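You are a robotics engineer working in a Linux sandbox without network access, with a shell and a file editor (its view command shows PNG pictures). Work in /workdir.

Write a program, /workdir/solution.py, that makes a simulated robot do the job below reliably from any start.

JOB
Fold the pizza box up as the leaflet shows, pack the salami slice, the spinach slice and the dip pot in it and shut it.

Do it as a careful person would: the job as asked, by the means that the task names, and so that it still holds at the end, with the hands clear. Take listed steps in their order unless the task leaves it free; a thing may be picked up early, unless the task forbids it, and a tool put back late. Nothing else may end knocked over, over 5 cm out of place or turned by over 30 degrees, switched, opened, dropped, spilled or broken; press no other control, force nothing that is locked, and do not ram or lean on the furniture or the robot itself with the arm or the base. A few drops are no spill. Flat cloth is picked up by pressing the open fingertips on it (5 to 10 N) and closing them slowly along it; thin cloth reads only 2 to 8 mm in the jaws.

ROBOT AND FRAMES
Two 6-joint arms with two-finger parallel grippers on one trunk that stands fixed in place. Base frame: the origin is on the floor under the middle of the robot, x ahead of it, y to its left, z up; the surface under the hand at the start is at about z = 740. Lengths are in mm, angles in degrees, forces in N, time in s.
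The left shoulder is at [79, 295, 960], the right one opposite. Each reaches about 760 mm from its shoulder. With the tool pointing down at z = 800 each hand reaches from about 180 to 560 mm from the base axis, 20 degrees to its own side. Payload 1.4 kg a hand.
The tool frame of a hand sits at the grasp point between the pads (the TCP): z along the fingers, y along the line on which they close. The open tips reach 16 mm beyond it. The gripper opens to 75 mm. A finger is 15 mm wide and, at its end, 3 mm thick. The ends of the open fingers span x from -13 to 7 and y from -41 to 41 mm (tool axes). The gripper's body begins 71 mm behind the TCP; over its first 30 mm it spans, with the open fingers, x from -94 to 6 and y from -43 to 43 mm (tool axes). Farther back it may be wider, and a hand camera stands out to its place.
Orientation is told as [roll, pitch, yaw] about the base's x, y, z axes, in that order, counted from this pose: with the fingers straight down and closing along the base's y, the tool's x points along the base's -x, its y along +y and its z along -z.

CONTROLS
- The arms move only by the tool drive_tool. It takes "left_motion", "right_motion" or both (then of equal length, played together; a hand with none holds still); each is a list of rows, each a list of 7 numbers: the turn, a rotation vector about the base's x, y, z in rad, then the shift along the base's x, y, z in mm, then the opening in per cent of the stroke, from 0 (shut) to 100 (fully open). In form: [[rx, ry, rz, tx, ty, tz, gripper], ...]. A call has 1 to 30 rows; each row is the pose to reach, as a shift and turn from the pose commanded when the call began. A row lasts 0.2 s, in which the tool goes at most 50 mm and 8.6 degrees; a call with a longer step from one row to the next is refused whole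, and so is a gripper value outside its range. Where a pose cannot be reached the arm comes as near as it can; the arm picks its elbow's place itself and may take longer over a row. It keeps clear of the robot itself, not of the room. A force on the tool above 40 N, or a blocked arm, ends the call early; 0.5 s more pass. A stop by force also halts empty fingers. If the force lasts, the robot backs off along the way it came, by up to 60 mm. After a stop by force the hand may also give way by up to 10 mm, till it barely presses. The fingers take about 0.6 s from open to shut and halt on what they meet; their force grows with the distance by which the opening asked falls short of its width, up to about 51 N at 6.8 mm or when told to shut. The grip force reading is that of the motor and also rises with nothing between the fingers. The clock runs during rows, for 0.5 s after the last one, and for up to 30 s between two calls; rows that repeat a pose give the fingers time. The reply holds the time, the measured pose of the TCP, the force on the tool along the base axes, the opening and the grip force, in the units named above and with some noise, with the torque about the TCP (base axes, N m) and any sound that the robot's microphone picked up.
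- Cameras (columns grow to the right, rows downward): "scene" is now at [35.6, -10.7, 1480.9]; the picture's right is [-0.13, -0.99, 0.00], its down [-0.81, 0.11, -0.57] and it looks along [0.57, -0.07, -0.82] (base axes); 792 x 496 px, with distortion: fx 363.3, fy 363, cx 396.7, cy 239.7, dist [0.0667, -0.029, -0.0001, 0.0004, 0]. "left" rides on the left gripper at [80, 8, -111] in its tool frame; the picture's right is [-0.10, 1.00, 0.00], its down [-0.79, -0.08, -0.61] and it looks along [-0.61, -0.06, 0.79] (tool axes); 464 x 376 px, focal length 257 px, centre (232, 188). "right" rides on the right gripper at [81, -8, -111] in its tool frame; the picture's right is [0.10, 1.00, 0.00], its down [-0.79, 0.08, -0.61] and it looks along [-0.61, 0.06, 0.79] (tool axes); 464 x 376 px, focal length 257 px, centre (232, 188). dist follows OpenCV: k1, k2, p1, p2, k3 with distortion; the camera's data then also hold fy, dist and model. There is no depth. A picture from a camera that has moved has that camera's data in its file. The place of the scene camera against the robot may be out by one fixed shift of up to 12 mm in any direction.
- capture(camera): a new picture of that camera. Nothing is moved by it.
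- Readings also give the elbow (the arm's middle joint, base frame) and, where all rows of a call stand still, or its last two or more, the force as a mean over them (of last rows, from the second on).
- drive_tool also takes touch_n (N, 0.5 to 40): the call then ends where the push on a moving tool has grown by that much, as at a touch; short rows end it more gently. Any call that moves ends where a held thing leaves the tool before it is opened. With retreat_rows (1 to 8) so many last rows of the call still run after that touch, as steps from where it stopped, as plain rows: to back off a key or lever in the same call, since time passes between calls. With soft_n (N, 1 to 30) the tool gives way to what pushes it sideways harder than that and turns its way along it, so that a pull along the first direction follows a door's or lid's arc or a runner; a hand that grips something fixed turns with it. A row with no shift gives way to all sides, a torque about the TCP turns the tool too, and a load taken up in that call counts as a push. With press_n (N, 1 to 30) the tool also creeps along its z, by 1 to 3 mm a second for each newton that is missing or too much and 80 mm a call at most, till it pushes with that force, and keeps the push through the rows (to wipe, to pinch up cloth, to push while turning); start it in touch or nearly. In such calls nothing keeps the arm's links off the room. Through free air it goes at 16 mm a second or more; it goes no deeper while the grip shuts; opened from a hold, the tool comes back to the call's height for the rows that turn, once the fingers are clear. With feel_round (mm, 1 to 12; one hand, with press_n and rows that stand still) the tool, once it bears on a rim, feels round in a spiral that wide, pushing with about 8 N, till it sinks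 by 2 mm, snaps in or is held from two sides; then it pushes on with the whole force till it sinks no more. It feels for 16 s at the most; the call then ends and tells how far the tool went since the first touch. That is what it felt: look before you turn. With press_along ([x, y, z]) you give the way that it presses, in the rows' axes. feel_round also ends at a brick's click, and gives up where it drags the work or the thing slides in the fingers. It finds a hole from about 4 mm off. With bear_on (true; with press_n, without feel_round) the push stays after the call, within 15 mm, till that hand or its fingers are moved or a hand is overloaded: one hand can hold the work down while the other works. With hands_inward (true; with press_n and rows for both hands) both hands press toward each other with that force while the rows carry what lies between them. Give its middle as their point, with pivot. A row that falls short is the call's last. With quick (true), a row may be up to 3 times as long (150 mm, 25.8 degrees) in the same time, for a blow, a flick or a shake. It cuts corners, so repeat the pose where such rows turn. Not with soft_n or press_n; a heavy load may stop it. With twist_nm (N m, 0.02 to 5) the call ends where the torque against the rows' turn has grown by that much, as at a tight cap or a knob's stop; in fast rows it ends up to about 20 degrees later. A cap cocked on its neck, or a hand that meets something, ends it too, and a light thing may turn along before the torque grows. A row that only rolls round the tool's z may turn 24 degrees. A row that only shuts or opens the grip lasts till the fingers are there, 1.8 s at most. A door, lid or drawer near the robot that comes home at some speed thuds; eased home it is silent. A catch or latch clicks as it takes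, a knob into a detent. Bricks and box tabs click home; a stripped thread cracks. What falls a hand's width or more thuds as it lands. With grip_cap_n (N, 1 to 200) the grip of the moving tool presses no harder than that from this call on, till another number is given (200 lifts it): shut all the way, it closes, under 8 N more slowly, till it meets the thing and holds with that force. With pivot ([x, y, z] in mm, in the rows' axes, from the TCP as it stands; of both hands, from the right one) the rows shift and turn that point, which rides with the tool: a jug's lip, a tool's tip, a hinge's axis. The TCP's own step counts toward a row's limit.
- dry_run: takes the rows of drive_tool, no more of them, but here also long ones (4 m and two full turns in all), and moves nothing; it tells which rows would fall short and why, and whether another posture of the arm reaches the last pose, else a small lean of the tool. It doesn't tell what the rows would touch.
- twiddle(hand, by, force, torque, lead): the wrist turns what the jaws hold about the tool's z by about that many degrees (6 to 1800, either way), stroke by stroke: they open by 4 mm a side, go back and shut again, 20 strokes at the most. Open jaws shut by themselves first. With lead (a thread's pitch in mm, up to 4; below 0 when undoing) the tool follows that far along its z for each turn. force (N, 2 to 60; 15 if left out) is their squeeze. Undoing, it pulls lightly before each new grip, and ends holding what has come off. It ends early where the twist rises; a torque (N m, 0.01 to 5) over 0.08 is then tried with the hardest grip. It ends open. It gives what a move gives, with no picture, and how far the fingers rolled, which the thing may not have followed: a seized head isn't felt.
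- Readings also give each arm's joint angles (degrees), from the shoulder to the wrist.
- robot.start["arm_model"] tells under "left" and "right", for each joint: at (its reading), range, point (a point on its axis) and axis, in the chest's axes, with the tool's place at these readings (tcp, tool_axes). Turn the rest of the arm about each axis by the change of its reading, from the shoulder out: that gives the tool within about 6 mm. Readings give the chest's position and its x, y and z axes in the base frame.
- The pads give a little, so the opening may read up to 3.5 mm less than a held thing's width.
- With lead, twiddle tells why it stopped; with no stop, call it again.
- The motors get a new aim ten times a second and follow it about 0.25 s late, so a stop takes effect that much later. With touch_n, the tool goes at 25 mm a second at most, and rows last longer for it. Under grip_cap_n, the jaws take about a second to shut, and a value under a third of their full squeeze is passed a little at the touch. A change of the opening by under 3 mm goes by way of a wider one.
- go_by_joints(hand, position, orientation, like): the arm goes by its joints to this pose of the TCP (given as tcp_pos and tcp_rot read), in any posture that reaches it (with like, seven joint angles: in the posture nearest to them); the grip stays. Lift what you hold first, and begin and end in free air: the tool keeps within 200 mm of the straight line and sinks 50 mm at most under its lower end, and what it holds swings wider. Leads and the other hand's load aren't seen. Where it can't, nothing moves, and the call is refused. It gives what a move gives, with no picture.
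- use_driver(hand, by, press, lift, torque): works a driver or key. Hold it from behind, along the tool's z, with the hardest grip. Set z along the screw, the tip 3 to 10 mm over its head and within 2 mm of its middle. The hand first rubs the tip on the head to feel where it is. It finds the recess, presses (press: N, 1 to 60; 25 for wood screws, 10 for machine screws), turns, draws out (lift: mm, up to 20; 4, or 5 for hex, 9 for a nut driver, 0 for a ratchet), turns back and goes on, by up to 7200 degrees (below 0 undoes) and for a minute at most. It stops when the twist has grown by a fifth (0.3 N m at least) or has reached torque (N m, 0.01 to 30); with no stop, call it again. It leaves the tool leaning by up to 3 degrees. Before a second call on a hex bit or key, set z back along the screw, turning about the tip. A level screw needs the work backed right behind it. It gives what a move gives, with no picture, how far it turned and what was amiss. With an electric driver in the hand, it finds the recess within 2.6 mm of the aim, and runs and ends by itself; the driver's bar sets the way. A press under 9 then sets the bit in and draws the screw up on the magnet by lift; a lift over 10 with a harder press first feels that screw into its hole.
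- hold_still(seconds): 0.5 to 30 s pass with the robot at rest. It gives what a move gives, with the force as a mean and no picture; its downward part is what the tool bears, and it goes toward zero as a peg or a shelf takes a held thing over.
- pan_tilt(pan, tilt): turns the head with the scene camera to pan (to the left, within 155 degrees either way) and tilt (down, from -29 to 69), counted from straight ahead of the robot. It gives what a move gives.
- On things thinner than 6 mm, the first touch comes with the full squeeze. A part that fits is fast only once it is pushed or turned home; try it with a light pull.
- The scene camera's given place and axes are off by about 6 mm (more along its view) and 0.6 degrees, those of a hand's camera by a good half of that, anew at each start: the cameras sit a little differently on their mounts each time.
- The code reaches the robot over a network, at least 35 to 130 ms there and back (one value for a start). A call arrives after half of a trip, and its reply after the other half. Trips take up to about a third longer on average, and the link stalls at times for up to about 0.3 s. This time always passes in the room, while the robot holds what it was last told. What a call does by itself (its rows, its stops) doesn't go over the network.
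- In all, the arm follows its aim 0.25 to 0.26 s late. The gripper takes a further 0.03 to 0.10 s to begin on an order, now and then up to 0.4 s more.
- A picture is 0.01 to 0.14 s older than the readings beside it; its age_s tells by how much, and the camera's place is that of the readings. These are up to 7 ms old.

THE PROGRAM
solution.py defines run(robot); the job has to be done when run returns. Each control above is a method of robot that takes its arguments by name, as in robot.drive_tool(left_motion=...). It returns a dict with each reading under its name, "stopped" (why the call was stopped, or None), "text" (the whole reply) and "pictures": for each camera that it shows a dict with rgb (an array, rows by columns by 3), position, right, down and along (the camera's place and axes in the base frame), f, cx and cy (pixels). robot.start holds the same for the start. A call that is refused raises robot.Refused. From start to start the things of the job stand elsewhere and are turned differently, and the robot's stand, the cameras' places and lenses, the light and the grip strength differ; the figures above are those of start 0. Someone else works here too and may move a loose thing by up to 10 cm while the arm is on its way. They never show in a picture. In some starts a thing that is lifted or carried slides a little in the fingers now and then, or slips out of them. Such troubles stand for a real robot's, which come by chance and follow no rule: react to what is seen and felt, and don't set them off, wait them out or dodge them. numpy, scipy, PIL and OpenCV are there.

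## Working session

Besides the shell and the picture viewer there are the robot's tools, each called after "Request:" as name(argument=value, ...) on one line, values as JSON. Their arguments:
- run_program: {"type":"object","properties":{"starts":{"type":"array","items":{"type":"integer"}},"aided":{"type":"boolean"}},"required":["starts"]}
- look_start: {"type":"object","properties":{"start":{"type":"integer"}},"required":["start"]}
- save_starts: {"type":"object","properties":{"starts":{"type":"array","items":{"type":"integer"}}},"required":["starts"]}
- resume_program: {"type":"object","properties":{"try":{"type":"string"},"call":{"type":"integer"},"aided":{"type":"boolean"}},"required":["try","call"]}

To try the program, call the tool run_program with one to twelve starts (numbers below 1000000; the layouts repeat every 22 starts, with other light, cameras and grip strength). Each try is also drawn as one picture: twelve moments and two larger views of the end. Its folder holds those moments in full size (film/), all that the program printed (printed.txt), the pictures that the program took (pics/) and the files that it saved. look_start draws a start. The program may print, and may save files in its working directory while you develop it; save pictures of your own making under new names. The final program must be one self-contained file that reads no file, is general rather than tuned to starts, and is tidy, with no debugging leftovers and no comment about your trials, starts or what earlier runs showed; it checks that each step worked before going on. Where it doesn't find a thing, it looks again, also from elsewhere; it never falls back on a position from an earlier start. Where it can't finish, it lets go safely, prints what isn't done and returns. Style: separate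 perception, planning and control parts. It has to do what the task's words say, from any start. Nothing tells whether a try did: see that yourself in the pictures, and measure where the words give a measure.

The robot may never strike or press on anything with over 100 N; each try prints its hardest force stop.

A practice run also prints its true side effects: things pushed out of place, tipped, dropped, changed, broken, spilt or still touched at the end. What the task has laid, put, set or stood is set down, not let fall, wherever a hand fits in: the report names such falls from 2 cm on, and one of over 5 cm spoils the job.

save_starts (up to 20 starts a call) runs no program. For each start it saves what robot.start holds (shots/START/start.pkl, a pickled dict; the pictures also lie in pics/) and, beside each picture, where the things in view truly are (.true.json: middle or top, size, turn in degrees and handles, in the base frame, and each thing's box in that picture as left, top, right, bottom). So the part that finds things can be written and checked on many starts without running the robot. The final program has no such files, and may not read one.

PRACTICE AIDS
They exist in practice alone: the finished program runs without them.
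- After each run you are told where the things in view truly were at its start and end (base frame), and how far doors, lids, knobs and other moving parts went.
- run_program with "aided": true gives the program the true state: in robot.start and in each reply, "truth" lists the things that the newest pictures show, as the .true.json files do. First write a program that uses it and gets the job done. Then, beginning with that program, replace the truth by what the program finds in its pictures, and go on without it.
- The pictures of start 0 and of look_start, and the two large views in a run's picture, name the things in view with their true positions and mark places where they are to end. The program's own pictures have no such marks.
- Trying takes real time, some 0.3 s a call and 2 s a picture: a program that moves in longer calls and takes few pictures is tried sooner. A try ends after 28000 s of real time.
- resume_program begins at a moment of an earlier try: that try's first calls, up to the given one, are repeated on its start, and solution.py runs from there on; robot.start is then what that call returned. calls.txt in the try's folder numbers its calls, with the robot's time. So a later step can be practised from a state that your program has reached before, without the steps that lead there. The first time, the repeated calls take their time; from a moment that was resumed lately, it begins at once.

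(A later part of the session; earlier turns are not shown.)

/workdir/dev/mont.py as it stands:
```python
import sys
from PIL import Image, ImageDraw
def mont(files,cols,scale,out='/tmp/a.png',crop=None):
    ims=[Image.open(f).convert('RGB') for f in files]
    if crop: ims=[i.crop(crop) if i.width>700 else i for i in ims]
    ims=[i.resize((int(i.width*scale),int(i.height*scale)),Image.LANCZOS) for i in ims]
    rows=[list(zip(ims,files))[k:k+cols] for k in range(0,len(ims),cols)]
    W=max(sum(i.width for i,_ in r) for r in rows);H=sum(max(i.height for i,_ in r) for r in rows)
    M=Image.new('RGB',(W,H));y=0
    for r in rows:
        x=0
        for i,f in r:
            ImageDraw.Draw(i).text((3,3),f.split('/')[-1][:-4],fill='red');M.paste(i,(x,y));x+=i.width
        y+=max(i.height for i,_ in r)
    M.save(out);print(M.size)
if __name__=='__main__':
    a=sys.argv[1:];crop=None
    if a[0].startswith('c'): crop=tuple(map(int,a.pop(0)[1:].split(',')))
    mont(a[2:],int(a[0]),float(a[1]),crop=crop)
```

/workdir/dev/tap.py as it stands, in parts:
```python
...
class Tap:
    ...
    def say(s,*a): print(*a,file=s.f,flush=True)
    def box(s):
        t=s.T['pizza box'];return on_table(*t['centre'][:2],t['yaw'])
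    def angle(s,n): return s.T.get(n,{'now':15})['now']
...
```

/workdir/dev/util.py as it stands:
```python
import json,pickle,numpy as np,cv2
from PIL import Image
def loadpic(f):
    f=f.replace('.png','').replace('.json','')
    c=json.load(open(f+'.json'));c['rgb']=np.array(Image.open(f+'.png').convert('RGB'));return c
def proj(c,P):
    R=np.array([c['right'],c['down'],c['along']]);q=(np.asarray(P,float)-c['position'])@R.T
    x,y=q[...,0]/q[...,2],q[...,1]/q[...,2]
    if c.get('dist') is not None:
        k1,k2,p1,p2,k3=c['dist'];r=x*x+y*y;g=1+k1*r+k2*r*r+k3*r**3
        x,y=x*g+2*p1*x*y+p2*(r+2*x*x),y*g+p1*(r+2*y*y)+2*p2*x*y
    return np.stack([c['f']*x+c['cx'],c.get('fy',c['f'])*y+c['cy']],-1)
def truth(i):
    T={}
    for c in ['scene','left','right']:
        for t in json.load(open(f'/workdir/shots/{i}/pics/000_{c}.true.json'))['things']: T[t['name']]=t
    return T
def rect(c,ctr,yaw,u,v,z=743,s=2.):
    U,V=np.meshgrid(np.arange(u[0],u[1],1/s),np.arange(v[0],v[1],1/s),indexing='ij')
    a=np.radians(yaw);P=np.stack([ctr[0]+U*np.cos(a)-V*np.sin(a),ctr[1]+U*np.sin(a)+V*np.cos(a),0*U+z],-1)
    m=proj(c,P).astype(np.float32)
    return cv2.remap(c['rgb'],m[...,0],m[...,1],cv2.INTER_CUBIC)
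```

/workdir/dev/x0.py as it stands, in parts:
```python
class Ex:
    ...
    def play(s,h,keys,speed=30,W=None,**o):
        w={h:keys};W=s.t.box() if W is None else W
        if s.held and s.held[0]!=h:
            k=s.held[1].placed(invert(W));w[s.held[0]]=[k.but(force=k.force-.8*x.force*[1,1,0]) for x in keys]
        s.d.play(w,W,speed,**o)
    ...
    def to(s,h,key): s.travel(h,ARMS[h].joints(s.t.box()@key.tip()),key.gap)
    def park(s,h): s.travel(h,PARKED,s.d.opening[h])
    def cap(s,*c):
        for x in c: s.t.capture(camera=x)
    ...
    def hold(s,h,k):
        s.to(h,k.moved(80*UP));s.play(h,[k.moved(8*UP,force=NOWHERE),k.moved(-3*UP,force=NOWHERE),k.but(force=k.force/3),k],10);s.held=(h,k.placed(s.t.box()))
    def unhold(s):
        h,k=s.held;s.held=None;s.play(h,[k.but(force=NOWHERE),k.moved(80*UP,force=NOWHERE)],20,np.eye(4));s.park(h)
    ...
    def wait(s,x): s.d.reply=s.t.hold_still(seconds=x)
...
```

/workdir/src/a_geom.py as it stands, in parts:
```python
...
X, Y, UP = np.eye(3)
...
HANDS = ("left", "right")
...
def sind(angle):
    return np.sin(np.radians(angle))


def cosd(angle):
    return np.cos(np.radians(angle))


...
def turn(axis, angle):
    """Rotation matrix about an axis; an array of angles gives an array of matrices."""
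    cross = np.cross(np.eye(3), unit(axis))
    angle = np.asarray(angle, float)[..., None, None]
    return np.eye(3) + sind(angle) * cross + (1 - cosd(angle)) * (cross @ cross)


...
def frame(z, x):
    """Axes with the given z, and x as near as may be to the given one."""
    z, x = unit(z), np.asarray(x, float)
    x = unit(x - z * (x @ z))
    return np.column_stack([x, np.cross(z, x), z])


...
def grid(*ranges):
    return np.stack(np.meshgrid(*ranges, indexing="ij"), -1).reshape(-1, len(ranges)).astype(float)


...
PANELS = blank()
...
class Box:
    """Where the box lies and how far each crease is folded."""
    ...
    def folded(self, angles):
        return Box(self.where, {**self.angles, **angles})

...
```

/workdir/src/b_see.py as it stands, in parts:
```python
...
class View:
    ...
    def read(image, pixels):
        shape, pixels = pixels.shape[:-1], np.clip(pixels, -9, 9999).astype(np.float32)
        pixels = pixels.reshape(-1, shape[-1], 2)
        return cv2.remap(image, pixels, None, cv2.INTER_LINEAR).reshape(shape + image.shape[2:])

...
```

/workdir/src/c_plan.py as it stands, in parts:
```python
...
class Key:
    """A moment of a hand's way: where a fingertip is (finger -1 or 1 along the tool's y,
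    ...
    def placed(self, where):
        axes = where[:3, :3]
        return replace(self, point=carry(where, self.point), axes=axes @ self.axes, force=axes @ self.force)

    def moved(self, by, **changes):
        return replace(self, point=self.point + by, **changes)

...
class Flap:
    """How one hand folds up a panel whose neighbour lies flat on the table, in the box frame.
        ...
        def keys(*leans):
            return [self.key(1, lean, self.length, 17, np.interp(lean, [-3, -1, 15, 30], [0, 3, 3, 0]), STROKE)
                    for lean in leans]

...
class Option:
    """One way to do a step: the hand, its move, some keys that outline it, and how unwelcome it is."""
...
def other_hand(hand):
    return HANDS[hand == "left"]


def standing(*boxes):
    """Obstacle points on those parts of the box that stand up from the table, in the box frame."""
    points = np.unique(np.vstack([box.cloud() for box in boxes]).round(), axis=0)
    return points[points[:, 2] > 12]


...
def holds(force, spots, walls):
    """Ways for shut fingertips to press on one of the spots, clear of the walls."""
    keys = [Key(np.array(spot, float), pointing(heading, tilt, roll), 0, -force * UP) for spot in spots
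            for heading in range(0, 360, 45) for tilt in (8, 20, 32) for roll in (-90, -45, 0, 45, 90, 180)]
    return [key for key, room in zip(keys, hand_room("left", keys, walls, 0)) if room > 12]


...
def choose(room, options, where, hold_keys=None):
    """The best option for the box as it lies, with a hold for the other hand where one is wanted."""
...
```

View /tmp/a.png

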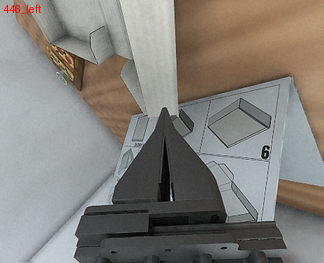

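```bash
cd /workdir/dev; cat > x2.py <<'E'
def lidpt(beta,lam,r,off):
    d=lambda a:cosd(a)*Y+sind(a)*UP
    th=beta+lam*(r>0)
    return PANELS['back wall'].crease+49*d(beta)+r*d(th)+off*d(th-90)
def sweepB(f,rest,le0,le1,u=0):
    def K(beta,lam,r,lean,F,off=3):
        th=beta+lam*(r>0);n=cosd(th+90)*Y+sind(th+90)*UP
        return Key(lidpt(beta,lam,r,off)+u*X,turn(X,lean)@f.upright,0,n*F)
    def L(*c,n=4): return [K(*x) for a,b in zip(c,c[1:]) for x in np.linspace(a,b,n+1)[1:]]
    k=K(0,rest,205,-40,0,14);z=K(40,0,-10,le0,0,15)
    return dict(reach=[k.moved(60*UP+10*Y),k],lift=L((0,rest-5,200,-40,0),(0,rest,168,-42,0),(0,45,150,-48,0),(0,62,130,le0,0),(0,62,9,le0,1)),
      one=L((0,62,9,le0,4),(25,50,9,le0,6),(55,45,9,le0,6)),under=L((55,45,9,le0,0),(12,45,9,le0,0),(20,0,-12,le0,0)),
      two=L((20,0,-12,le0,1),(55,0,-12,le0,5),(92,0,-10,le1,9),n=6),back=L((92,0,-10,le1,4),(40,0,-10,le0,0))+[z,z.moved(90*Y+20*UP),z.moved(130*Y+120*UP)])
def shut(f,le):
    def K(y,z,lean,fy,fz): return Key(np.array([0,y,z*1.]),turn(X,lean)@f.upright,0,np.array([0,-fy,-fz*1.]))
    def L(*c,n=4): return [K(*x) for a,b in zip(c,c[1:]) for x in np.linspace(a,b,n+1)[1:]]
    return dict(reach=[K(260,130,-40,0,0),K(200,50,-42,0,0),K(150,36,-42,0,0)],wall=L((150,36,-42,0,0),(128,36,-42,0,0),(101,38,le,8,0),(100,48,le,7,0)),
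      over=L((100,48,le,7,0),(96,58,le,6,0),(84,62,le,5,3),(68,58,le,4,4),(40,52,le,3,4)),front=L((40,52,le,3,4),(-60,52,-10,2,3)),press=L((-60,52,-10,0,3),(-60,52,-10,0,12)),leave=L((-60,52,-10,0,3),(-60,62,-10,0,0),(-60,140,-10,0,0)))
def main(t):
    e=Ex(t);d=e.d;e.cap('scene');B=t.box();box=Box(B).folded({n:90 for n in PANELS if n not in('floor','lid','back wall') and 'tab' not in n})
    def go(h,W,B):
        e.to(h,W['reach'][0])
        for n,K in W.items():
            t.say(n)
            for i in range(0,len(K),3): e.play(h,K[i:i+3],15,B)
            if n in('two','over','press'): e.cap('scene');e.wait(8)
    if t.angle('back wall')<30:
        O=[Option(h,W,sum(W.values(),[])[::4]+W['back'][-1:],abs(ti)*.2+abs(le+30)*.1) for h in HANDS for fa in(1,-1) for ti in(-30,-15,0,15,30) for le in(-30,-10) for W in[sweepB(Flap('back wall',fa,ti,0),26,-52,le)]]
        H=holds(14,grid((-50,0,50),(-30,0),[3]),standing(box,box.folded({'back wall':92,'lid':35})))
        o=choose(e.room,O,B,H);t.say(o.hand,o.margin,o.cost,o.hold.point);h=o.hand
        e.hold(other_hand(h),o.hold);go(h,o.move,B);e.unhold();e.cap(h,'scene')
    B=t.box();O=[Option(h,W,sum(W.values(),[])[::4],abs(ti)*.2) for h in HANDS for fa in(1,-1) for ti in(-30,-15,0,15,30) for W in[shut(Flap('back wall',fa,ti,0),-25)]]
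    for o in O: o.keys=o.keys[:8]
    H=[Key(np.array([0,-103,38.]),turn(X,le)@Flap('front wall',fa,ti,0).upright,0) for fa in(1,-1) for ti in(-30,-15,0,15,30) for le in(30,40)]
    o=choose(e.room,O,B,H);t.say(o.hand,o.margin,o.cost);h=o.hand;g=other_hand(h);k=o.hold;W=o.move
    e.to(g,k.moved(60*UP-20*Y));e.play(g,[k.moved(-15*Y),k],15);e.held=(g,k.placed(B))
    go(h,{n:W[n] for n in('reach','wall','over')},B);e.cap(g);e.held=None;e.play(g,[k.moved(-15*Y),k.moved(60*UP-40*Y)],15,B);e.park(g)
    for n in('front','press','leave'):
        t.say(n)
        for i in range(0,len(W[n]),2): e.play(h,W[n][i:i+2],15,B)
    e.cap(h);e.park(h);e.cap('scene');e.wait(10)
E
./mk x0 x2; python3 mock.py 59 22
```

```text
2 UNREACHABLE right -27.87385163328682
3 UNREACHABLE right -22.794197935405677
5 UNREACHABLE right -2.447809321115031
6 UNREACHABLE right -2.4478093211150167
7 UNREACHABLE right -2.4478093211150167
8 UNREACHABLE right -2.4478093211150167
9 UNREACHABLE right -2.4478093211150167
10 UNREACHABLE right -2.44663788205267
10 ARMS CLOSE 6
11 UNREACHABLE right -2.435942621250746
11 ARMS CLOSE 5
12 UNREACHABLE right -2.398877855902583
12 ARMS CLOSE -21
13 UNREACHABLE right -2.3591802842780396
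13 ARMS CLOSE -11
14 UNREACHABLE right -2.35744776307034
14 ARMS CLOSE -5
15 UNREACHABLE right -2.4478093211150593
15 ARMS CLOSE -5
16 UNREACHABLE right -2.4478093211150593
16 ARMS CLOSE 1
17 UNREACHABLE right -2.4478093211150593
17 ARMS CLOSE -7
18 UNREACHABLE right -2.436702956156168
18 ARMS CLOSE -19
19 UNREACHABLE right -2.409329814303433
19 ARMS CLOSE -6
20 UNREACHABLE right -2.3718946364862745
20 ARMS CLOSE -7
21 UNREACHABLE right -2.3324677278261277
21 ARMS CLOSE -11
24 UNREACHABLE right -2.4355961169343487
24 ARMS CLOSE -17
25 UNREACHABLE right -2.4478093211150167
26 UNREACHABLE right -2.4478093211150167
27 UNREACHABLE right -27.873851633284133
28 UNREACHABLE right -24.819157125964352
56 UNREACHABLE left -7.5227645426925385
57 UNREACHABLE left -5.840046570152435
left -2.447809321115045 3.0 [-50.   0.   3.]
 reach
 lift
 one
 under
 two
 back
 left 13.263508177449843 0.0
 reach
 wall
 over
 front
 press
 leave
 mock done
```

```bash
cd /workdir/dev; sed -i 's/for tilt in (8, 20, 32) for roll/for tilt in (8, 20, 32, 44) for roll/' ../src/c_plan.py; sed -i "s/grid((-50,0,50),(-30,0),\[3\])/grid((-50,0,50),(-20,0,20),[3])/; s/'lid':35/'lid':32/; s/for o in O: o.keys=o.keys\[:8\]/for o in O: o.keys=o.keys[:7];o.cost+=20*(e.room.rate(o.hand,o.move['press'][-1:],B[None])[0]<2)/; s/-60,/-30,/g" x2.py; ./mk x0 x2; python3 mock.py 59 22 | head -30
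```

```text
left 8.74798363363234 3.0 [  0. -20.   3.]
 reach
 lift
 one
 under
 two
 back
 left 13.263508177449843 0.0
 reach
 wall
 over
 front
 press
 leave
 mock done
```

Request:
resume_program(try="059_start2", call=373, aided=true)

```text
start 2: the program ran to its end; ended at 988 s after 61 calls; force stops 0; side effects: none; picture: runs/061_start2/film.png
truly, at the start (base frame, mm): pizza box middle [393.0, 113.0, 741.0], turned 47.0 degrees; salami slice middle [577.0, -106.0, 760.0], turned -117.0 degrees; pizza box inside top [391.0, 114.0, 743.0], turned 47.0 degrees; spinach slice middle [655.0, -151.0, 760.0], turned -123.0 degrees; dip pot middle [734.0, -191.0, 762.0], turned -110.0 degrees; pizza box left front ear middle [402.0, -56.0, 741.0], turned to -0.0 degrees (shut 90.0, open 0.0); pizza box left back ear middle [225.0, 111.0, 741.0], turned to 0.0 degrees (shut 90.0, open 0.0); pizza box left side middle [313.0, 28.0, 741.0], turned to 0.0 degrees (shut 90.0, open 0.0); pizza box back wall middle [304.0, 196.0, 741.0], turned to -0.0 degrees (shut 90.0, open 0.0); pizza box left lid wing middle [144.0, 200.0, 741.0], turned to 0.0 degrees (shut 90.0, open 0.0); pizza box inner wall middle [521.0, -8.0, 741.0], turned to 0.0 degrees (shut 90.0, open 0.0); pizza box wall top middle [501.0, 10.0, 741.0], turned to -0.0 degrees (shut 90.0, open 0.0); pizza box front wall middle [481.0, 30.0, 741.0], turned to -0.0 degrees (shut 90.0, open 0.0); pizza box lid middle [220.0, 275.0, 741.0], turned to 0.0 degrees (shut 90.0, open 0.0); pizza box right back ear middle [384.0, 280.0, 741.0], turned to 0.0 degrees (shut 90.0, open 0.0); pizza box right side middle [472.0, 197.0, 741.0], turned to 0.0 degrees (shut 90.0, open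 0.0)
truly, at the end (base frame, mm): pizza box middle [430.0, -171.0, 741.0], turned 0.0 degrees; salami slice middle [588.0, -125.0, 760.0], turned -114.0 degrees; pizza box inside top [430.0, -169.0, 743.0], turned 0.0 degrees; spinach slice middle [669.0, -165.0, 760.0], turned -120.0 degrees; dip pot middle [749.0, -200.0, 762.0], turned -107.0 degrees; pizza box lid flap middle [430.0, -52.0, 959.0], turned to 99.3 degrees (shut 90.0, open 0.0); pizza box wall top middle [430.0, -265.0, 791.0], turned to 83.4 degrees (shut 90.0, open 0.0); pizza box left lid wing middle [342.0, -56.0, 874.0], turned to 87.6 degrees (shut 90.0, open 0.0); pizza box inner wall middle [430.0, -261.0, 767.0], turned to 95.7 degrees (shut 90.0, open 0.0); pizza box front wall middle [430.0, -268.0, 766.0], turned to 89.4 degrees (shut 90.0, open 0.0); pizza box left side middle [338.0, -171.0, 766.0], turned to 88.9 degrees (shut 90.0, open 0.0); pizza box lid middle [430.0, -37.0, 870.0], turned to 37.9 degrees (shut 90.0, open 0.0); pizza box right lid wing middle [515.0, -56.0, 874.0], turned to 95.2 degrees (shut 90.0, open 0.0); pizza box left back ear middle [365.0, -77.0, 766.0], turned to 87.2 degrees (shut 90.0, open 0.0); pizza box right side middle [522.0, -171.0, 766.0], turned to 88.9 degrees (shut 90.0, open 0.0); pizza box leaflet middle [605.0, 340.0, 873.0], turned -40.0 degrees
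truly, parts that move: pizza box left front ear turns from 90 (shut) to 0 (open) degrees: -0 at the start, -0 to -0 on the way, -0 at the end; pizza box left back ear turns from 90 (shut) to 0 (open) degrees: 0 at the start, 0 to 100 on the way, 87.2 at the end; pizza box left side turns from 90 (shut) to 0 (open) degrees: 0 at the start, 0 to 88.9 on the way, 88.9 at the end; pizza box back wall turns from 90 (shut) to 0 (open) degrees: -0 at the start, -0 to 91.1 on the way, 52.2 at the end; pizza box left lid wing turns from 90 (shut) to 0 (open) degrees: 0 at the start, 0 to 87.7 on the way, 87.6 at the end; pizza box inner wall turns from 90 (shut) to 0 (open) degrees: 0 at the start, 0 to 95.7 on the way, 95.7 at the end; pizza box wall top turns from 90 (shut) to 0 (open) degrees: -0 at the start, -0 to 84.3 on the way, 83.4 at the end; pizza box front wall turns from 90 (shut) to 0 (open) degrees: -0 at the start, -0 to 90.5 on the way, 89.4 at the end
```

```bash
cd /workdir/dev; ./lg | sed 's/g0\/[0-9]* //g'; cd ../runs/061_start2; python3 ../../dev/mont.py c100,100,564,476 3 0.8 $(ls pics/*.png | tail -n +3)
```

```text
/workdir/runs/061_start2
0 pb=425,-9,14 lf=99 llw=88 l=26 rlw=95 wt=84 fw=89 lbe=87 iw=95 rbe=90
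left 8.74798363363234 3.0 [  0. -20.   3.]
2 r F0,0,2 @1,-20,83 ls=89 rs=89
3 r F-1,0,15 @-4,-21,1 pb=426,-9,14
4 l F-3,-3,-1 @-2,345,141
reach
5 l F-1,1,1 @0,339,82 r F-1,0,14 @-4,-21,1
lift
6 l F3,2,0 @0,308,72 r F-2,-1,13 @-4,-21,1
7 l F3,3,-2 @0,277,90 r F-1,0,13 @-4,-21,1 l=38
8 l F1,1,0 @0,243,110 r F0,0,14 @-4,-21,1 l=48
9 l F1,3,-1 @0,210,115 r F-1,0,15 @-4,-21,1 l=57
10 l F-1,2,2 @1,168,38 r F-1,0,15 @-4,-20,1 l=59 bw=2
11 l F-4,3,2 @0,153,11 r F0,0,14 @-4,-20,1 bw=3
one
12 l F1,6,-4 @-1,147,27 r F0,-3,12 @-4,-18,2 l=50 bw=20
13 l F1,3,-3 @-1,134,45 r F-1,-4,15 @-4,-18,2 bw=43
14 l F-1,3,0 @-1,122,52 r F-1,-5,14 @-4,-18,2 bw=57
under
15 l F0,-1,2 @0,150,29 r F0,0,15 @-4,-21,1 l=36 bw=26
16 l F0,2,1 @0,146,13 r F0,0,14 @-4,-21,1 bw=23
17 l F0,1,2 @-1,136,12 r F1,1,14 @-4,-21,1 l=39 bw=25
two
18 l F-2,0,-4 @-1,126,25 r F0,-1,14 @-4,-20,1 l=34 bw=44
19 l F3,2,-8 @-1,118,33 r F0,-3,13 @-4,-19,2 bw=58
20 l F-1,4,-3 @1,97,53 r F0,-3,13 @-4,-18,2 l=39 lbe=90 bw=90
21 l F-2,14,7 @1,95,53 r F-1,-6,14 @-4,-17,2 l=41 lbe=100 bw=91 rbe=100
22 rbe=101
23 rbe=104
back
24 l F0,1,4 @4,114,47 r F1,-1,13 @-4,-21,1 bw=71 rbe=90
25 l F-1,-1,-1 @-2,226,34 r F-1,-2,14 @-4,-21,1 l=34 bw=41
26 l F0,0,-3 @-2,267,134 r F0,-1,13 @-4,-21,1
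27 r F1,0,-2 @-3,-21,80
28 r F0,1,-1 @-173,-258,321
30 lbe=88
left 12.986008789641481 0.0
31 r F-8,1,-1 @-1,-124,98
32 r F1,0,0 @-1,-104,38
33 l F2,2,0 @0,261,132
reach
34 l F-2,1,1 @0,151,39 r F0,0,1 @-1,-104,38
wall
35 l F-1,2,1 @-2,137,38 r F1,0,0 @-2,-101,38 pb=427,-12,14
36 l F-1,2,2 @1,108,48 r F2,-3,0 @-2,-98,38 fw=90 lbe=89 bw=78
37 l F0,7,1 @0,95,51 r F-1,-5,0 @-3,-96,38 pb=429,-10,13 l=39 lbe=90 bw=90
38 l F-1,7,0 @0,96,53 r F0,-5,-1 @-3,-96,38 pb=429,-11,13/1
over
39 l F1,5,0 @-1,94,58 r F1,-4,0 @-2,-98,38 pb=428,-11,13/2
40 l F-4,7,0 @0,93,60 r F0,-4,0 @-2,-99,38 pb=427,-11,14/3
41 l F1,3,1 @0,95,53 r F-1,-4,1 @-2,-97,38 pb=426,-15,15/1
42 l F-2,8,3 @-1,96,51 r F0,-5,0 @-2,-96,37 pb=428,-19,15
43 l F-3,14,10 @-1,95,50 r F-1,-4,1 @-1,-96,36 pb=429,-25,15 lbe=91 bw=91 rbe=91
44 l F-4,15,10 @-2,94,50 r F-1,-6,1 @-1,-96,37 lbe=94 rbe=94
46 pb=429,-26,15 l=40 rbe=100
47 lbe=100
48 r F0,1,-2 @31,-62,93 pb=423,-92,5 l=39 fw=89 lbe=88 iw=96 bw=57 rbe=90
49 r F2,1,3 @-122,-196,325 pb=423,-94,5 bw=56
front
50 l F-2,2,0 @6,128,48 pb=428,-137,3 lbe=87 bw=55
51 l F-4,4,0 @5,125,48 pb=430,-169,0 l=43 bw=59 rbe=89
press
52 l F3,-2,1 @-6,145,26 bw=56
53 l F0,0,0 @-12,155,9 l=44
leave
54 l F-1,0,-1 @-1,139,46 pb=430,-170,0 l=42
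55 l F9,-6,-1 @3,137,58 pb=430,-171,0 wt=83
56 l F0,-1,-2 @2,135,98 l=41 bw=54
57 l F-4,2,-2 @4,134,142 l=40 bw=52
59 l F1,0,2 @-128,469,331 l=38

(1113, 900)
```

View /tmp/a.png

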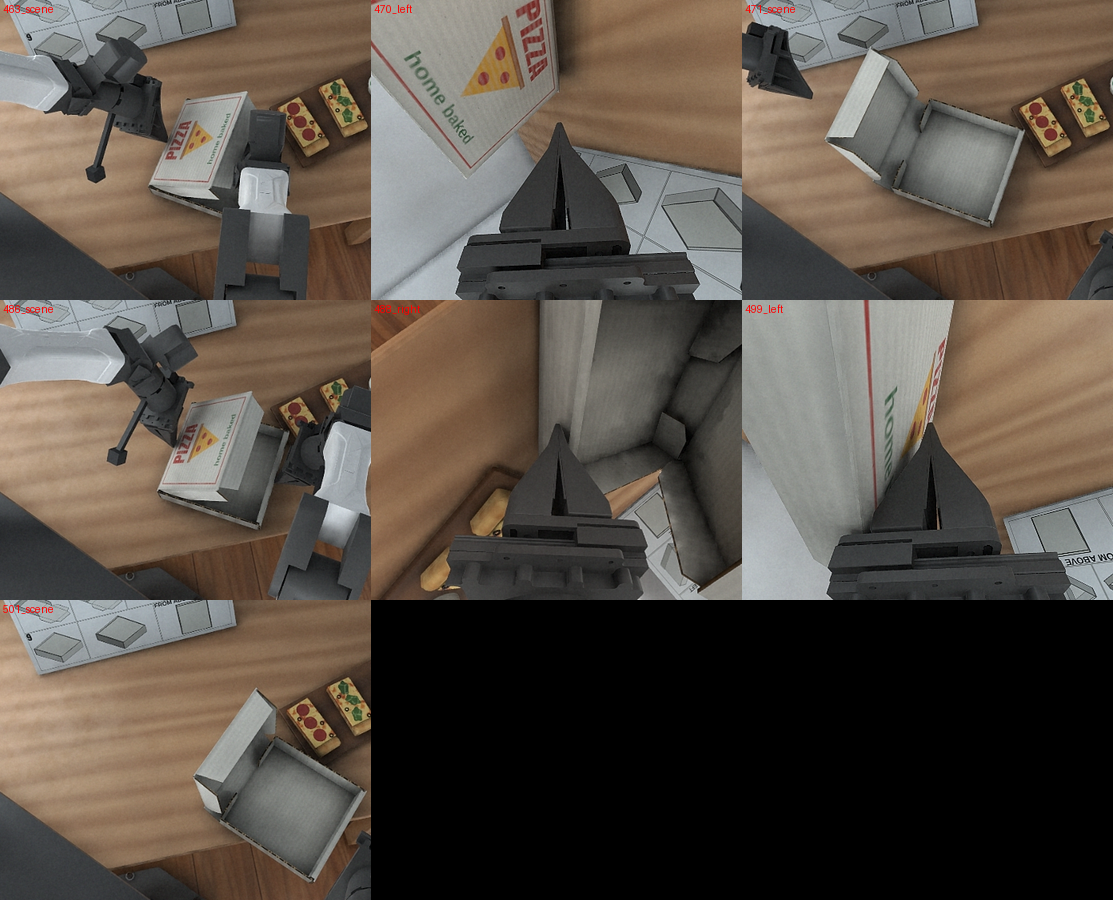

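```bash
cd /workdir/dev; python3 - <<'E'
s=open('x2.py').read()
a=s.index('def shut');
s=s[:a]+'''def shut(ti):
    def K(beta,el,fy,fz,off=1.5):
        d=lambda a:cosd(a)*Y+sind(a)*UP;A=frame(-d(el)*cosd(ti)+X*sind(ti),d(el-90))
        return Key(lidpt(beta,0,1,off)-A@[-9,0,-10],A,0,np.array([0,-fy,-fz*1.]))
    def L(*c,n=4): return [K(*x) for a,b in zip(c,c[1:]) for x in np.linspace(a,b,n+1)[1:]]
    k=K(40,42,0,0,6)
    return dict(reach=[k.moved(80*Y+80*UP),k.moved(40*Y+5*UP),k],wall=L((42,42,0,0),(65,55,4,1),(90,80,7,3)),
      over=L((90,80,7,3),(90,105,7,6),(90,132,6,9),n=6),leave=[K(90,132,3,6),K(90,132,0,3),K(90,132,0,0)]+[K(90,132,0,0).moved(z*UP) for z in(5,10,20,40,70,100)])
def main(t):
    e=Ex(t);d=e.d;e.cap('scene')
    B=t.box();O=[Option(h,W,sum(W.values(),[])[::4],abs(ti)*.2) for h in HANDS for ti in(-30,-15,0,15,30) for W in[shut(ti)]]
    H=[Key(np.array([0,-103,38.]),turn(X,le)@Flap('front wall',fa,ti,0).upright,0) for fa in(1,-1) for ti in(-30,-15,0,15,30) for le in(30,40,50)]
    o=choose(e.room,O,B,H);t.say(o.hand,o.margin,o.cost);h=o.hand;g=other_hand(h);k=o.hold;W=o.move
    e.to(g,k.moved(60*UP-20*Y));e.play(g,[k.moved(-15*Y),k],15);e.held=(g,k.placed(B));e.to(h,W['reach'][0])
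    for n,K in W.items():
        t.say(n)
        for i in range(0,len(K),2): e.play(h,K[i:i+2],15,B)
        if n!='reach': e.cap('scene',g);e.wait(3)
    e.held=None;e.play(g,[k.moved(-15*Y),k.moved(60*UP-40*Y)],15,B);e.park(g);e.park(h);e.cap('scene');e.wait(10)
'''
open('x2.py','w').write(s)
E
./mk x0 x2; python3 mock.py 61 30 | head -30
```

```text
27 UNREACHABLE left -3.0549725309005566
33 UNREACHABLE left -2.082326840859693
left 8.66562132456329 6.0
 reach
 wall
 over
 leave
 mock done
```

Request:
resume_program(try="061_start2", call=403, aided=true)

```text
start 2: the program ran to its end; ended at 962 s after 27 calls; force stops 0; side effects: pizza box lid is still touched; picture: runs/062_start2/film.png
truly, at the start (base frame, mm): pizza box middle [393.0, 113.0, 741.0], turned 47.0 degrees; salami slice middle [577.0, -106.0, 760.0], turned -117.0 degrees; pizza box inside top [391.0, 114.0, 743.0], turned 47.0 degrees; spinach slice middle [655.0, -151.0, 760.0], turned -123.0 degrees; dip pot middle [734.0, -191.0, 762.0], turned -110.0 degrees; pizza box left front ear middle [402.0, -56.0, 741.0], turned to -0.0 degrees (shut 90.0, open 0.0); pizza box left back ear middle [225.0, 111.0, 741.0], turned to 0.0 degrees (shut 90.0, open 0.0); pizza box left side middle [313.0, 28.0, 741.0], turned to 0.0 degrees (shut 90.0, open 0.0); pizza box back wall middle [304.0, 196.0, 741.0], turned to -0.0 degrees (shut 90.0, open 0.0); pizza box left lid wing middle [144.0, 200.0, 741.0], turned to 0.0 degrees (shut 90.0, open 0.0); pizza box inner wall middle [521.0, -8.0, 741.0], turned to 0.0 degrees (shut 90.0, open 0.0); pizza box wall top middle [501.0, 10.0, 741.0], turned to -0.0 degrees (shut 90.0, open 0.0); pizza box front wall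 middle [481.0, 30.0, 741.0], turned to -0.0 degrees (shut 90.0, open 0.0); pizza box lid middle [220.0, 275.0, 741.0], turned to 0.0 degrees (shut 90.0, open 0.0); pizza box right back ear middle [384.0, 280.0, 741.0], turned to 0.0 degrees (shut 90.0, open 0.0); pizza box right side middle [472.0, 197.0, 741.0], turned to 0.0 degrees (shut 90.0, open 0.0)
truly, at the end (base frame, mm): pizza box middle [427.0, -7.0, 741.0], turned 15.0 degrees; salami slice middle [579.0, -107.0, 760.0], turned -117.0 degrees; pizza box inside top [426.0, -5.0, 743.0], turned 15.0 degrees; spinach slice middle [656.0, -152.0, 760.0], turned -123.0 degrees; dip pot middle [735.0, -191.0, 762.0], turned -110.0 degrees; pizza box wall top middle [450.0, -97.0, 791.0], turned to 83.8 degrees (shut 90.0, open 0.0); pizza box front wall middle [451.0, -101.0, 766.0], turned to 89.4 degrees (shut 90.0, open 0.0); pizza box inner wall middle [450.0, -94.0, 767.0], turned to 95.4 degrees (shut 90.0, open 0.0); pizza box lid flap middle [443.0, -70.0, 860.0], turned to 99.2 degrees (shut 90.0, open 0.0); pizza box lid middle [421.0, 14.0, 834.0], turned to 67.3 degrees (shut 90.0, open 0.0); pizza box back wall middle [402.0, 89.0, 766.0], turned to 83.8 degrees (shut 90.0, open 0.0); pizza box left back ear middle [341.0, 67.0, 766.0], turned to 89.2 degrees (shut 90.0, open 0.0); pizza box right back ear middle [465.0, 100.0, 766.0], turned to 89.2 degrees (shut 90.0, open 0.0); pizza box left lid wing middle [340.0, -20.0, 819.0], turned to 87.9 degrees (shut 90.0, open 0.0); pizza box right lid wing middle [507.0, 24.0, 819.0], turned to 95.2 degrees (shut 90.0, open 0.0); pizza box left side middle [338.0, -30.0, 766.0], turned to 89.5 degrees (shut 90.0, open 0.0)
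truly, parts that move: pizza box left front ear turns from 90 (shut) to 0 (open) degrees: -0 at the start, -0 to -0 on the way, -0 at the end; pizza box left back ear turns from 90 (shut) to 0 (open) degrees: 0 at the start, 0 to 104.3 on the way, 89.2 at the end; pizza box left side turns from 90 (shut) to 0 (open) degrees: 0 at the start, 0 to 89.5 on the way, 89.5 at the end; pizza box back wall turns from 90 (shut) to 0 (open) degrees: -0 at the start, -0 to 91.1 on the way, 83.8 at the end; pizza box left lid wing turns from 90 (shut) to 0 (open) degrees: 0 at the start, 0 to 87.9 on the way, 87.9 at the end; pizza box inner wall turns from 90 (shut) to 0 (open) degrees: 0 at the start, 0 to 95.4 on the way, 95.4 at the end; pizza box wall top turns from 90 (shut) to 0 (open) degrees: -0 at the start, -0 to 84.3 on the way, 83.8 at the end; pizza box front wall turns from 90 (shut) to 0 (open) degrees: -0 at the start, -0 to 90.5 on the way, 89.4 at the end
```

```bash
cd /workdir/dev; ./lg | sed 's/g0\/[0-9]* //g'; cd ../runs/062_start2; python3 ../../dev/mont.py c100,100,564,476 3 0.8 $(ls pics/*.png | tail -n +3)
```

```text
/workdir/runs/062_start2
0 pb=426,-9,14 l=34 lf=99 llw=88 rlw=95 bw=41 lbe=88 rbe=90 ls=89 rs=89 wt=84
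left 8.66562132456329 6.0
2 r F4,-2,-2 @-3,-125,100 fw=89 iw=95
3 r F7,-3,-3 @-3,-104,38
4 l F2,-1,0 @6,218,98
reach
5 l F0,0,2 @5,178,23 r F1,-1,-1 @-4,-104,37 l=35 bw=43
6 l F0,1,1 @7,140,20 r F1,0,0 @-7,-101,37 pb=428,-12,15 l=41 bw=56
wall
7 l F1,1,2 @6,123,32 r F7,-4,-2 @-5,-98,39 pb=427,-11,15 l=44 bw=64
8 l F1,3,-4 @7,111,38 r F2,-2,-1 @-7,-98,42 pb=426,-9,16/1 l=42 bw=81 lbe=89
9 l F0,6,0 @6,104,41 r F5,-4,-2 @-6,-97,41 pb=425,-10,16 bw=90 lbe=90 fw=90
10 l F-1,9,3 @5,105,42 r F-1,-5,0 @-6,-96,39 pb=427,-12,15 l=50
over
14 l F-1,10,2 @5,105,43 r F1,-5,0 @-5,-96,39 l=58 bw=91
15 l F-1,11,5 @6,106,45 r F-1,-5,0 @-5,-96,39 l=68 rbe=91
16 l F-1,10,6 @5,106,47 r F0,-4,0 @-5,-96,39 l=75 lbe=91
17 l F-1,9,8 @5,107,49 r F-2,-4,-1 @-7,-96,39 pb=428,-12,15 l=84 rbe=92
18 l F-2,12,10 @5,105,51 r F-2,-4,-2 @-6,-96,39 pb=428,-13,15 l=92 lf=100 rbe=91
19 l F-1,9,14 @6,97,62 r F7,-6,1 @-6,-96,40 ls=90
21 rs=90
leave
23 l F-4,4,10 @9,101,67 r F6,-3,-2 @-5,-99,40 bw=90 rbe=90 fw=89
24 l F1,-4,5 @10,101,71 r F1,-1,-1 @-6,-102,39 pb=428,-10,15 l=93 lf=99 bw=89
25 l F1,-5,0 @8,103,75 r F1,-1,0 @-6,-103,39 pb=428,-9,15 bw=88
26 l F-1,1,-1 @7,109,123 r F1,-1,-1 @-6,-105,39 pb=427,-7,15 l=71 bw=85 rbe=89
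27 l F0,-2,0 @7,109,131 r F1,0,-1 @-6,-105,39 l=67 bw=84 left hand out of reach, approached as far as the arm can: row 2 (row 2: joint 4 at its end (1 is at the shoulder); short by 11.0 mm and 0.0 degrees)
TROUBLE a move ended early: out of reach

(1113, 600)
```

View /tmp/a.png

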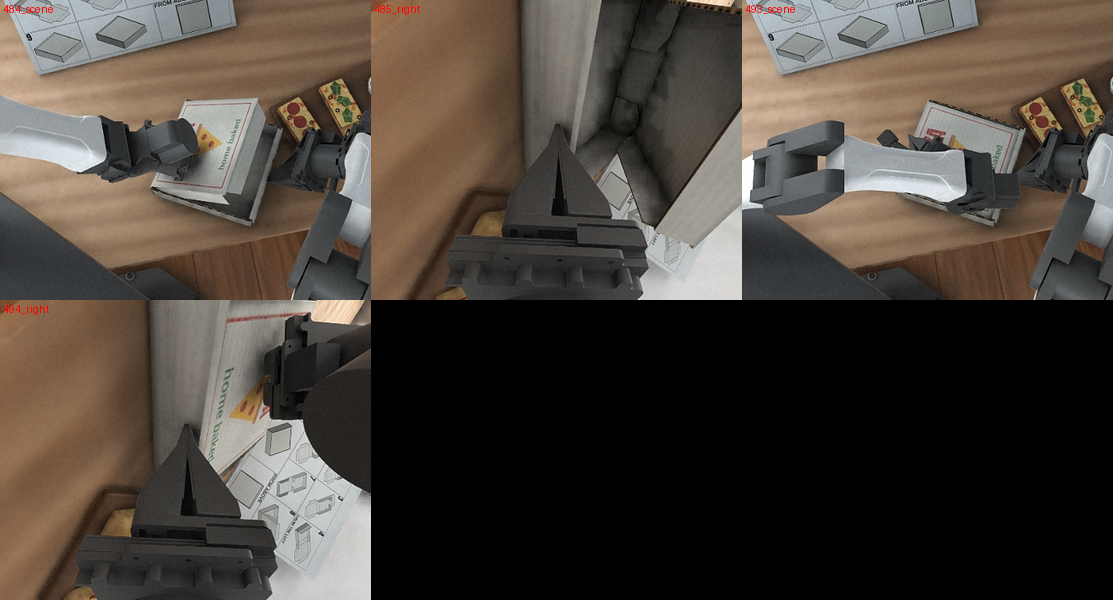

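```bash
cd /workdir; ls pics | head; python3 - <<'E'
import glob,json
best=[]
for f in glob.glob('shots/*/pics/*scene*.true.json'):
    T=json.load(open(f))
    T=T if isinstance(T,list) else T.get('things',T)
    for t in T:
        if 'leaflet' in t['name']:
            b=[v for k,v in t.items() if 'box' in k or 'px' in k][0];best.append(((b[2]-b[0])*(b[3]-b[1]),f,b))
print(sorted(best)[-3:])
import pickle
L=pickle.load(open('runs/062_start2/log.pkl','rb'))
for k in('lid','lid flap','pizza box','inside','leaflet'): print(L[20]['T'].get(k))
E
for r in runs/00[1-6]*; do echo $r $(ls $r/pics | grep png | tr '\n' ' '); done
```

```text
[(33440, 'shots/4/pics/000_scene.true.json', [176, 79, 366, 255]), (45969, 'shots/9/pics/000_scene.true.json', [78, 93, 277, 324]), (65487, 'shots/0/pics/000_scene.true.json', [37, 107, 300, 356])]
{'name': 'pizza box lid', 'centre': [427.0, -8.0, 787.0], 'moves': 'turns', 'axis': [0.96, 0.26, 0.0], 'pivot': [403.0, 80.0, 790.0], 'now': 91.7, 'shut_open': [90.0, 0.0]}
{'name': 'pizza box lid flap', 'centre': [450.0, -92.0, 764.0], 'handles': [[449.0, -90.0, 751.0]], 'moves': 'turns', 'axis': [0.96, 0.26, 0.0], 'pivot': [451.0, -96.0, 783.0], 'now': 99.7, 'shut_open': [90.0, 0.0]}
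{'name': 'pizza box', 'centre': [428.0, -13.0, 741.0], 'size': [183.0, 193.0, 3.0], 'yaw': 15.0, 'tilt': 0, 'foot_top_z': [740.0, 743.0]}
{'name': 'pizza box inside', 'top': [428.0, -11.0, 743.0], 'size': [156.0, 156.0], 'yaw': 15.0}
{'name': 'pizza box leaflet', 'centre': [605.0, 340.0, 873.0], 'size': [420.0, 193.0, 265.0], 'yaw': -40.0, 'tilt': 0, 'foot_top_z': [740.0, 1005.0]}
runs/003_start21 000_left.png 000_right.png 000_scene.png 003_left.png 006_left.png 008_scene.png
runs/004_start2 000_left.png 000_right.png 000_scene.png 003_right.png 006_right.png 007_left.png 009_right.png 010_left.png 012_right.png 017_left.png 020_left.png 022_left.png 025_left.png 027_left.png 029_left.png 032_left.png 034_left.png 036_left.png 039_left.png 041_left.png 044_left.png 046_left.png 049_left.png 051_left.png 054_left.png 059_right.png 061_right.png 063_right.png 065_right.png 068_right.png 070_right.png 073_right.png 075_right.png 078_right.png 080_right.png 082_right.png 085_right.png 087_right.png 090_right.png 092_right.png 095_right.png 097_scene.png
runs/005_start2 000_left.png 000_right.png 000_scene.png
runs/006_start2 000_left.png 000_right.png 000_scene.png 021_left.png 022_right.png 035_left.png 036_scene.png 043_left.png 051_left.png 060_left.png
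```

```bash
cd /workdir; python3 dev/mont.py 2 1.9 runs/003_start21/pics/003_left.png runs/003_start21/pics/006_left.png
```

```text
(1762, 714)
```

View /tmp/a.png

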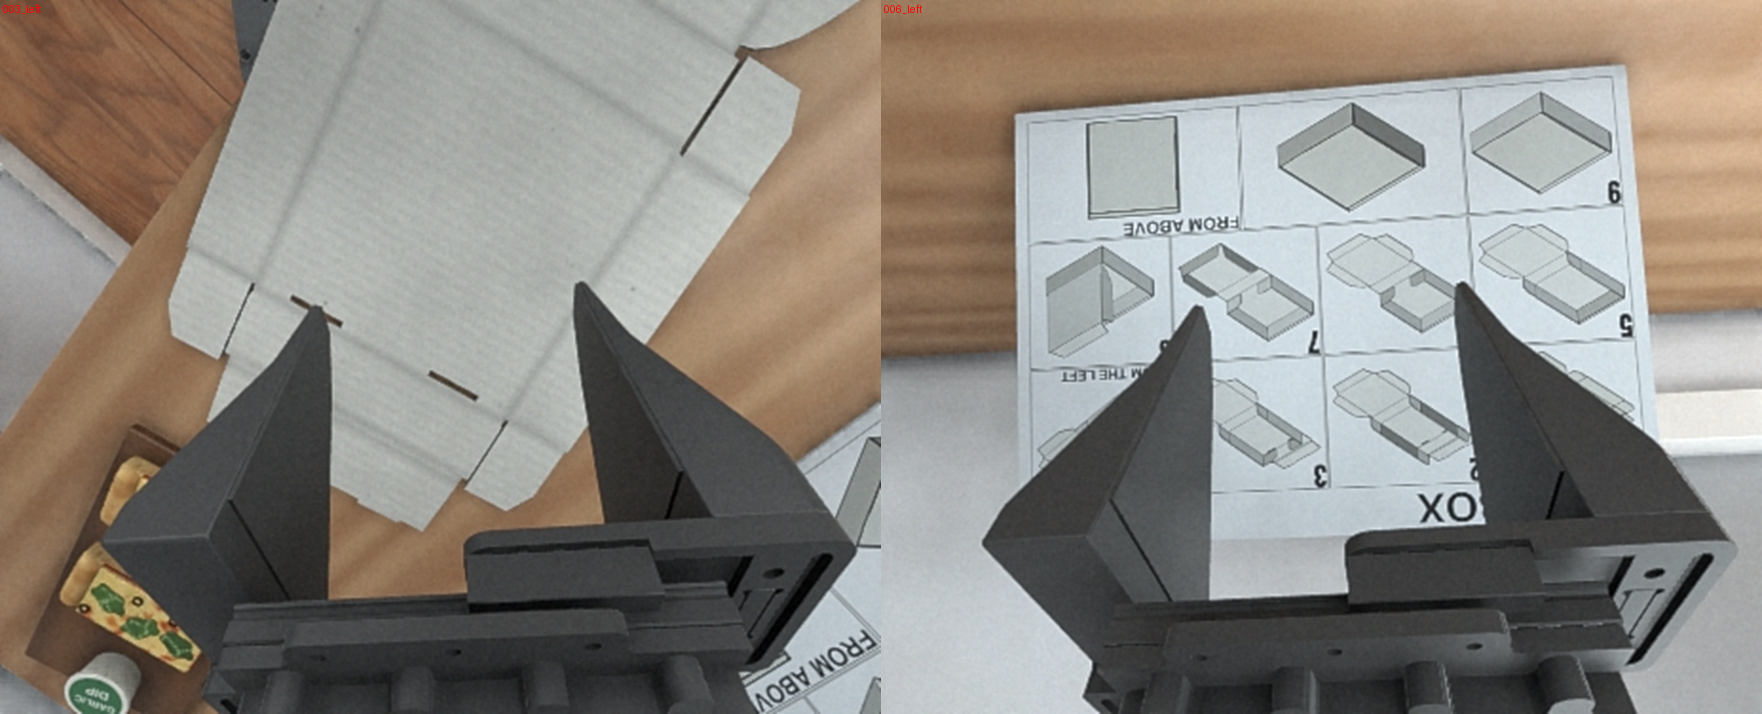

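```bash
cd /workdir/dev; python3 - <<'E'
s=open('x2.py').read()
a=s.index('      over=L');b=s.index('def main')
s=s[:a]+'''      over=L((90,80,7,3),(90,105,7,6),(90,126,6,8),n=6),leave=L((90,126,5,6),(90,75,4,2),n=8)+L((90,75,4,2),(84,70,0,0),(70,60,0,0)))
'''+s[b:]
a=s.index('    for n,K in W.items():\n        t.say(n)\n        for i in range(0,len(K),2)');b=s.index('    e.held=None')
s=s[:a]+'''    e.play(h,W['reach']+W['wall'],15,B)
    for n in(0,1,2,4):
        e.play(h,W['wall'][-2:]+W['over'],15,B);e.cap('scene')
        for _ in range(n): e.wait(30)
        e.play(h,W['leave'][:8],15,B);e.play(h,W['leave'][8:],15,B);e.cap('scene');e.wait(10);t.say('held',30*n,t.angle('lid'),t.angle('back wall'))
    e.play(h,W['reach'][:1],15,B)
'''+s[b:]+"    for _ in range(3): e.wait(30)\n"
open('x2.py','w').write(s)
E
./mk x0 x2; python3 mock.py 61 30 | head -30
```

```text
6 ARMS CLOSE -7
12 ARMS CLOSE -7
19 ARMS CLOSE -7
27 ARMS CLOSE -7
left 12.492314307940035 3.0
 held 0 34.1 40.7
 held 30 34.1 40.7
 held 60 34.1 40.7
 held 120 34.1 40.7
 mock done
```

```bash
cd /workdir/dev; sed -i "s/sum(W.values(),\[\])\[::4\],abs(ti)\*.2) for h in HANDS for ti/sum(W.values(),[])[::4]+W['over'][-1:],abs(ti)*.2) for h in HANDS for ti/" x2.py; ./mk x0 x2; python3 mock.py 61 30 | head -3
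```

```text
left 14.0 6.0
 held 0 34.1 40.7
 held 30 34.1 40.7
```

Request:
resume_program(try="061_start2", call=403, aided=true)

```text
start 2: the program ran to its end; ended at 1343 s after 45 calls; force stops 0; side effects: none; picture: runs/063_start2/film.png
truly, at the start (base frame, mm): pizza box middle [393.0, 113.0, 741.0], turned 47.0 degrees; salami slice middle [577.0, -106.0, 760.0], turned -117.0 degrees; pizza box inside top [391.0, 114.0, 743.0], turned 47.0 degrees; spinach slice middle [655.0, -151.0, 760.0], turned -123.0 degrees; dip pot middle [734.0, -191.0, 762.0], turned -110.0 degrees; pizza box left front ear middle [402.0, -56.0, 741.0], turned to -0.0 degrees (shut 90.0, open 0.0); pizza box left back ear middle [225.0, 111.0, 741.0], turned to 0.0 degrees (shut 90.0, open 0.0); pizza box left side middle [313.0, 28.0, 741.0], turned to 0.0 degrees (shut 90.0, open 0.0); pizza box back wall middle [304.0, 196.0, 741.0], turned to -0.0 degrees (shut 90.0, open 0.0); pizza box left lid wing middle [144.0, 200.0, 741.0], turned to 0.0 degrees (shut 90.0, open 0.0); pizza box inner wall middle [521.0, -8.0, 741.0], turned to 0.0 degrees (shut 90.0, open 0.0); pizza box wall top middle [501.0, 10.0, 741.0], turned to -0.0 degrees (shut 90.0, open 0.0); pizza box front wall middle [481.0, 30.0, 741.0], turned to -0.0 degrees (shut 90.0, open 0.0); pizza box lid middle [220.0, 275.0, 741.0], turned to 0.0 degrees (shut 90.0, open 0.0); pizza box right back ear middle [384.0, 280.0, 741.0], turned to 0.0 degrees (shut 90.0, open 0.0); pizza box right side middle [472.0, 197.0, 741.0], turned to 0.0 degrees (shut 90.0, open 0.0)
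truly, at the end (base frame, mm): pizza box middle [429.0, -14.0, 741.0], turned 15.0 degrees; salami slice middle [579.0, -107.0, 760.0], turned -117.0 degrees; pizza box inside top [429.0, -13.0, 743.0], turned 15.0 degrees; spinach slice middle [656.0, -152.0, 760.0], turned -123.0 degrees; dip pot middle [735.0, -191.0, 762.0], turned -110.0 degrees; pizza box lid flap middle [417.0, 31.0, 943.0], turned to 99.7 degrees (shut 90.0, open 0.0); pizza box lid middle [405.0, 78.0, 867.0], turned to 56.3 degrees (shut 90.0, open 0.0); pizza box left lid wing middle [325.0, 37.0, 864.0], turned to 87.9 degrees (shut 90.0, open 0.0); pizza box right lid wing middle [492.0, 81.0, 864.0], turned to 95.0 degrees (shut 90.0, open 0.0); pizza box wall top middle [453.0, -105.0, 791.0], turned to 82.5 degrees (shut 90.0, open 0.0); pizza box front wall middle [453.0, -108.0, 766.0], turned to 89.5 degrees (shut 90.0, open 0.0); pizza box inner wall middle [452.0, -101.0, 767.0], turned to 96.6 degrees (shut 90.0, open 0.0); pizza box back wall middle [401.0, 93.0, 761.0], turned to 53.4 degrees (shut 90.0, open 0.0); pizza box left back ear middle [343.0, 61.0, 766.0], turned to 87.5 degrees (shut 90.0, open 0.0); pizza box leaflet middle [605.0, 340.0, 873.0], turned -40.0 degrees; pizza box left side middle [340.0, -37.0, 766.0], turned to 89.5 degrees (shut 90.0, open 0.0)
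truly, parts that move: pizza box left front ear turns from 90 (shut) to 0 (open) degrees: -0 at the start, -0 to -0 on the way, -0 at the end; pizza box left back ear turns from 90 (shut) to 0 (open) degrees: 0 at the start, 0 to 90.7 on the way, 87.5 at the end; pizza box left side turns from 90 (shut) to 0 (open) degrees: 0 at the start, 0 to 89.5 on the way, 89.5 at the end; pizza box back wall turns from 90 (shut) to 0 (open) degrees: -0 at the start, -0 to 90.6 on the way, 53.4 at the end; pizza box left lid wing turns from 90 (shut) to 0 (open) degrees: 0 at the start, 0 to 87.9 on the way, 87.9 at the end; pizza box inner wall turns from 90 (shut) to 0 (open) degrees: 0 at the start, 0 to 96.6 on the way, 96.6 at the end; pizza box wall top turns from 90 (shut) to 0 (open) degrees: -0 at the start, -0 to 84.2 on the way, 82.5 at the end; pizza box front wall turns from 90 (shut) to 0 (open) degrees: -0 at the start, -0 to 90.5 on the way, 89.5 at the end
```

```bash
cd /workdir/dev; ./lg | sed 's/g0\/[0-9]* //g' | grep -E "=|^[a-zA-Z/]|heard|reach"
```

```text
/workdir/runs/063_start2
0 pb=426,-9,14 l=34 lf=99 llw=88 rlw=95 bw=41 lbe=88 rbe=90 ls=89 rs=89 wt=84
left 14.0 6.0
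2 r F-8,3,0 @-3,-126,101 fw=89 iw=95
5 l F-1,9,2 @5,106,41 r F-2,-5,1 @-7,-96,40 pb=429,-14,16 l=50 bw=90 lbe=90 fw=90
6 l F-2,12,11 @6,100,53 r F-2,-3,1 @-7,-97,40 l=92 lf=102 bw=91 lbe=91 rbe=91 iw=96
7 bw=90 rs=90
8 l F1,2,0 @13,101,49 r F1,-3,0 @-6,-97,40 pb=428,-14,16 l=58 lf=100 rbe=90 ls=90
9 l F1,0,1 @15,123,42 r F-1,1,1 @-6,-100,40 l=56 bw=65
11 ls=89
held 0 55.6 65.2
12 l F-1,12,10 @13,98,53 r F2,-5,-1 @-7,-97,41 l=92 lf=102 bw=91 rs=89
14 pb=428,-15,16 ls=90 rs=90 wt=83
15 l F1,0,1 @13,101,49 r F4,-5,1 @-7,-97,40 l=65 lf=100 bw=90
16 l F0,0,2 @12,126,41 r F-1,0,0 @-6,-98,39 pb=429,-15,15 l=58 bw=63 rbe=88
18 ls=89 rs=89
held 30 58.5 63.0
19 l F0,8,10 @10,99,54 r F1,-4,0 @-6,-96,39 l=92 bw=91 rbe=90
20 lf=101
21 lf=102 rbe=91 ls=90 rs=90
23 l F2,1,1 @12,101,49 r F-3,-2,0 @-6,-97,39 l=70 lf=100 bw=90 rbe=90
24 l F-1,0,1 @12,126,41 r F0,0,0 @-5,-99,39 l=58 bw=63 rbe=88
held 60 58.4 63.1
27 l F2,2,10 @7,98,54 r F2,-5,-3 @-5,-96,40 pb=429,-14,14 l=92 bw=91 rbe=91 ls=89
29 pb=428,-14,15 lf=102 ls=90
30 pb=429,-14,15
31 pb=428,-14,15
33 l F-1,3,2 @11,99,50 r F-2,-3,0 @-5,-97,39 l=91 lf=101 bw=90
34 l F1,-2,0 @7,125,35 r F-2,-1,0 @-6,-99,39 pb=429,-14,15 l=56 lf=100 bw=67 rbe=88 wt=82
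36 bw=66 iw=97
held 120 56.3 66.5
37 l F0,-2,-2 @12,223,98 r F-1,-1,-1 @-6,-99,39 bw=53
41 lbe=88
```

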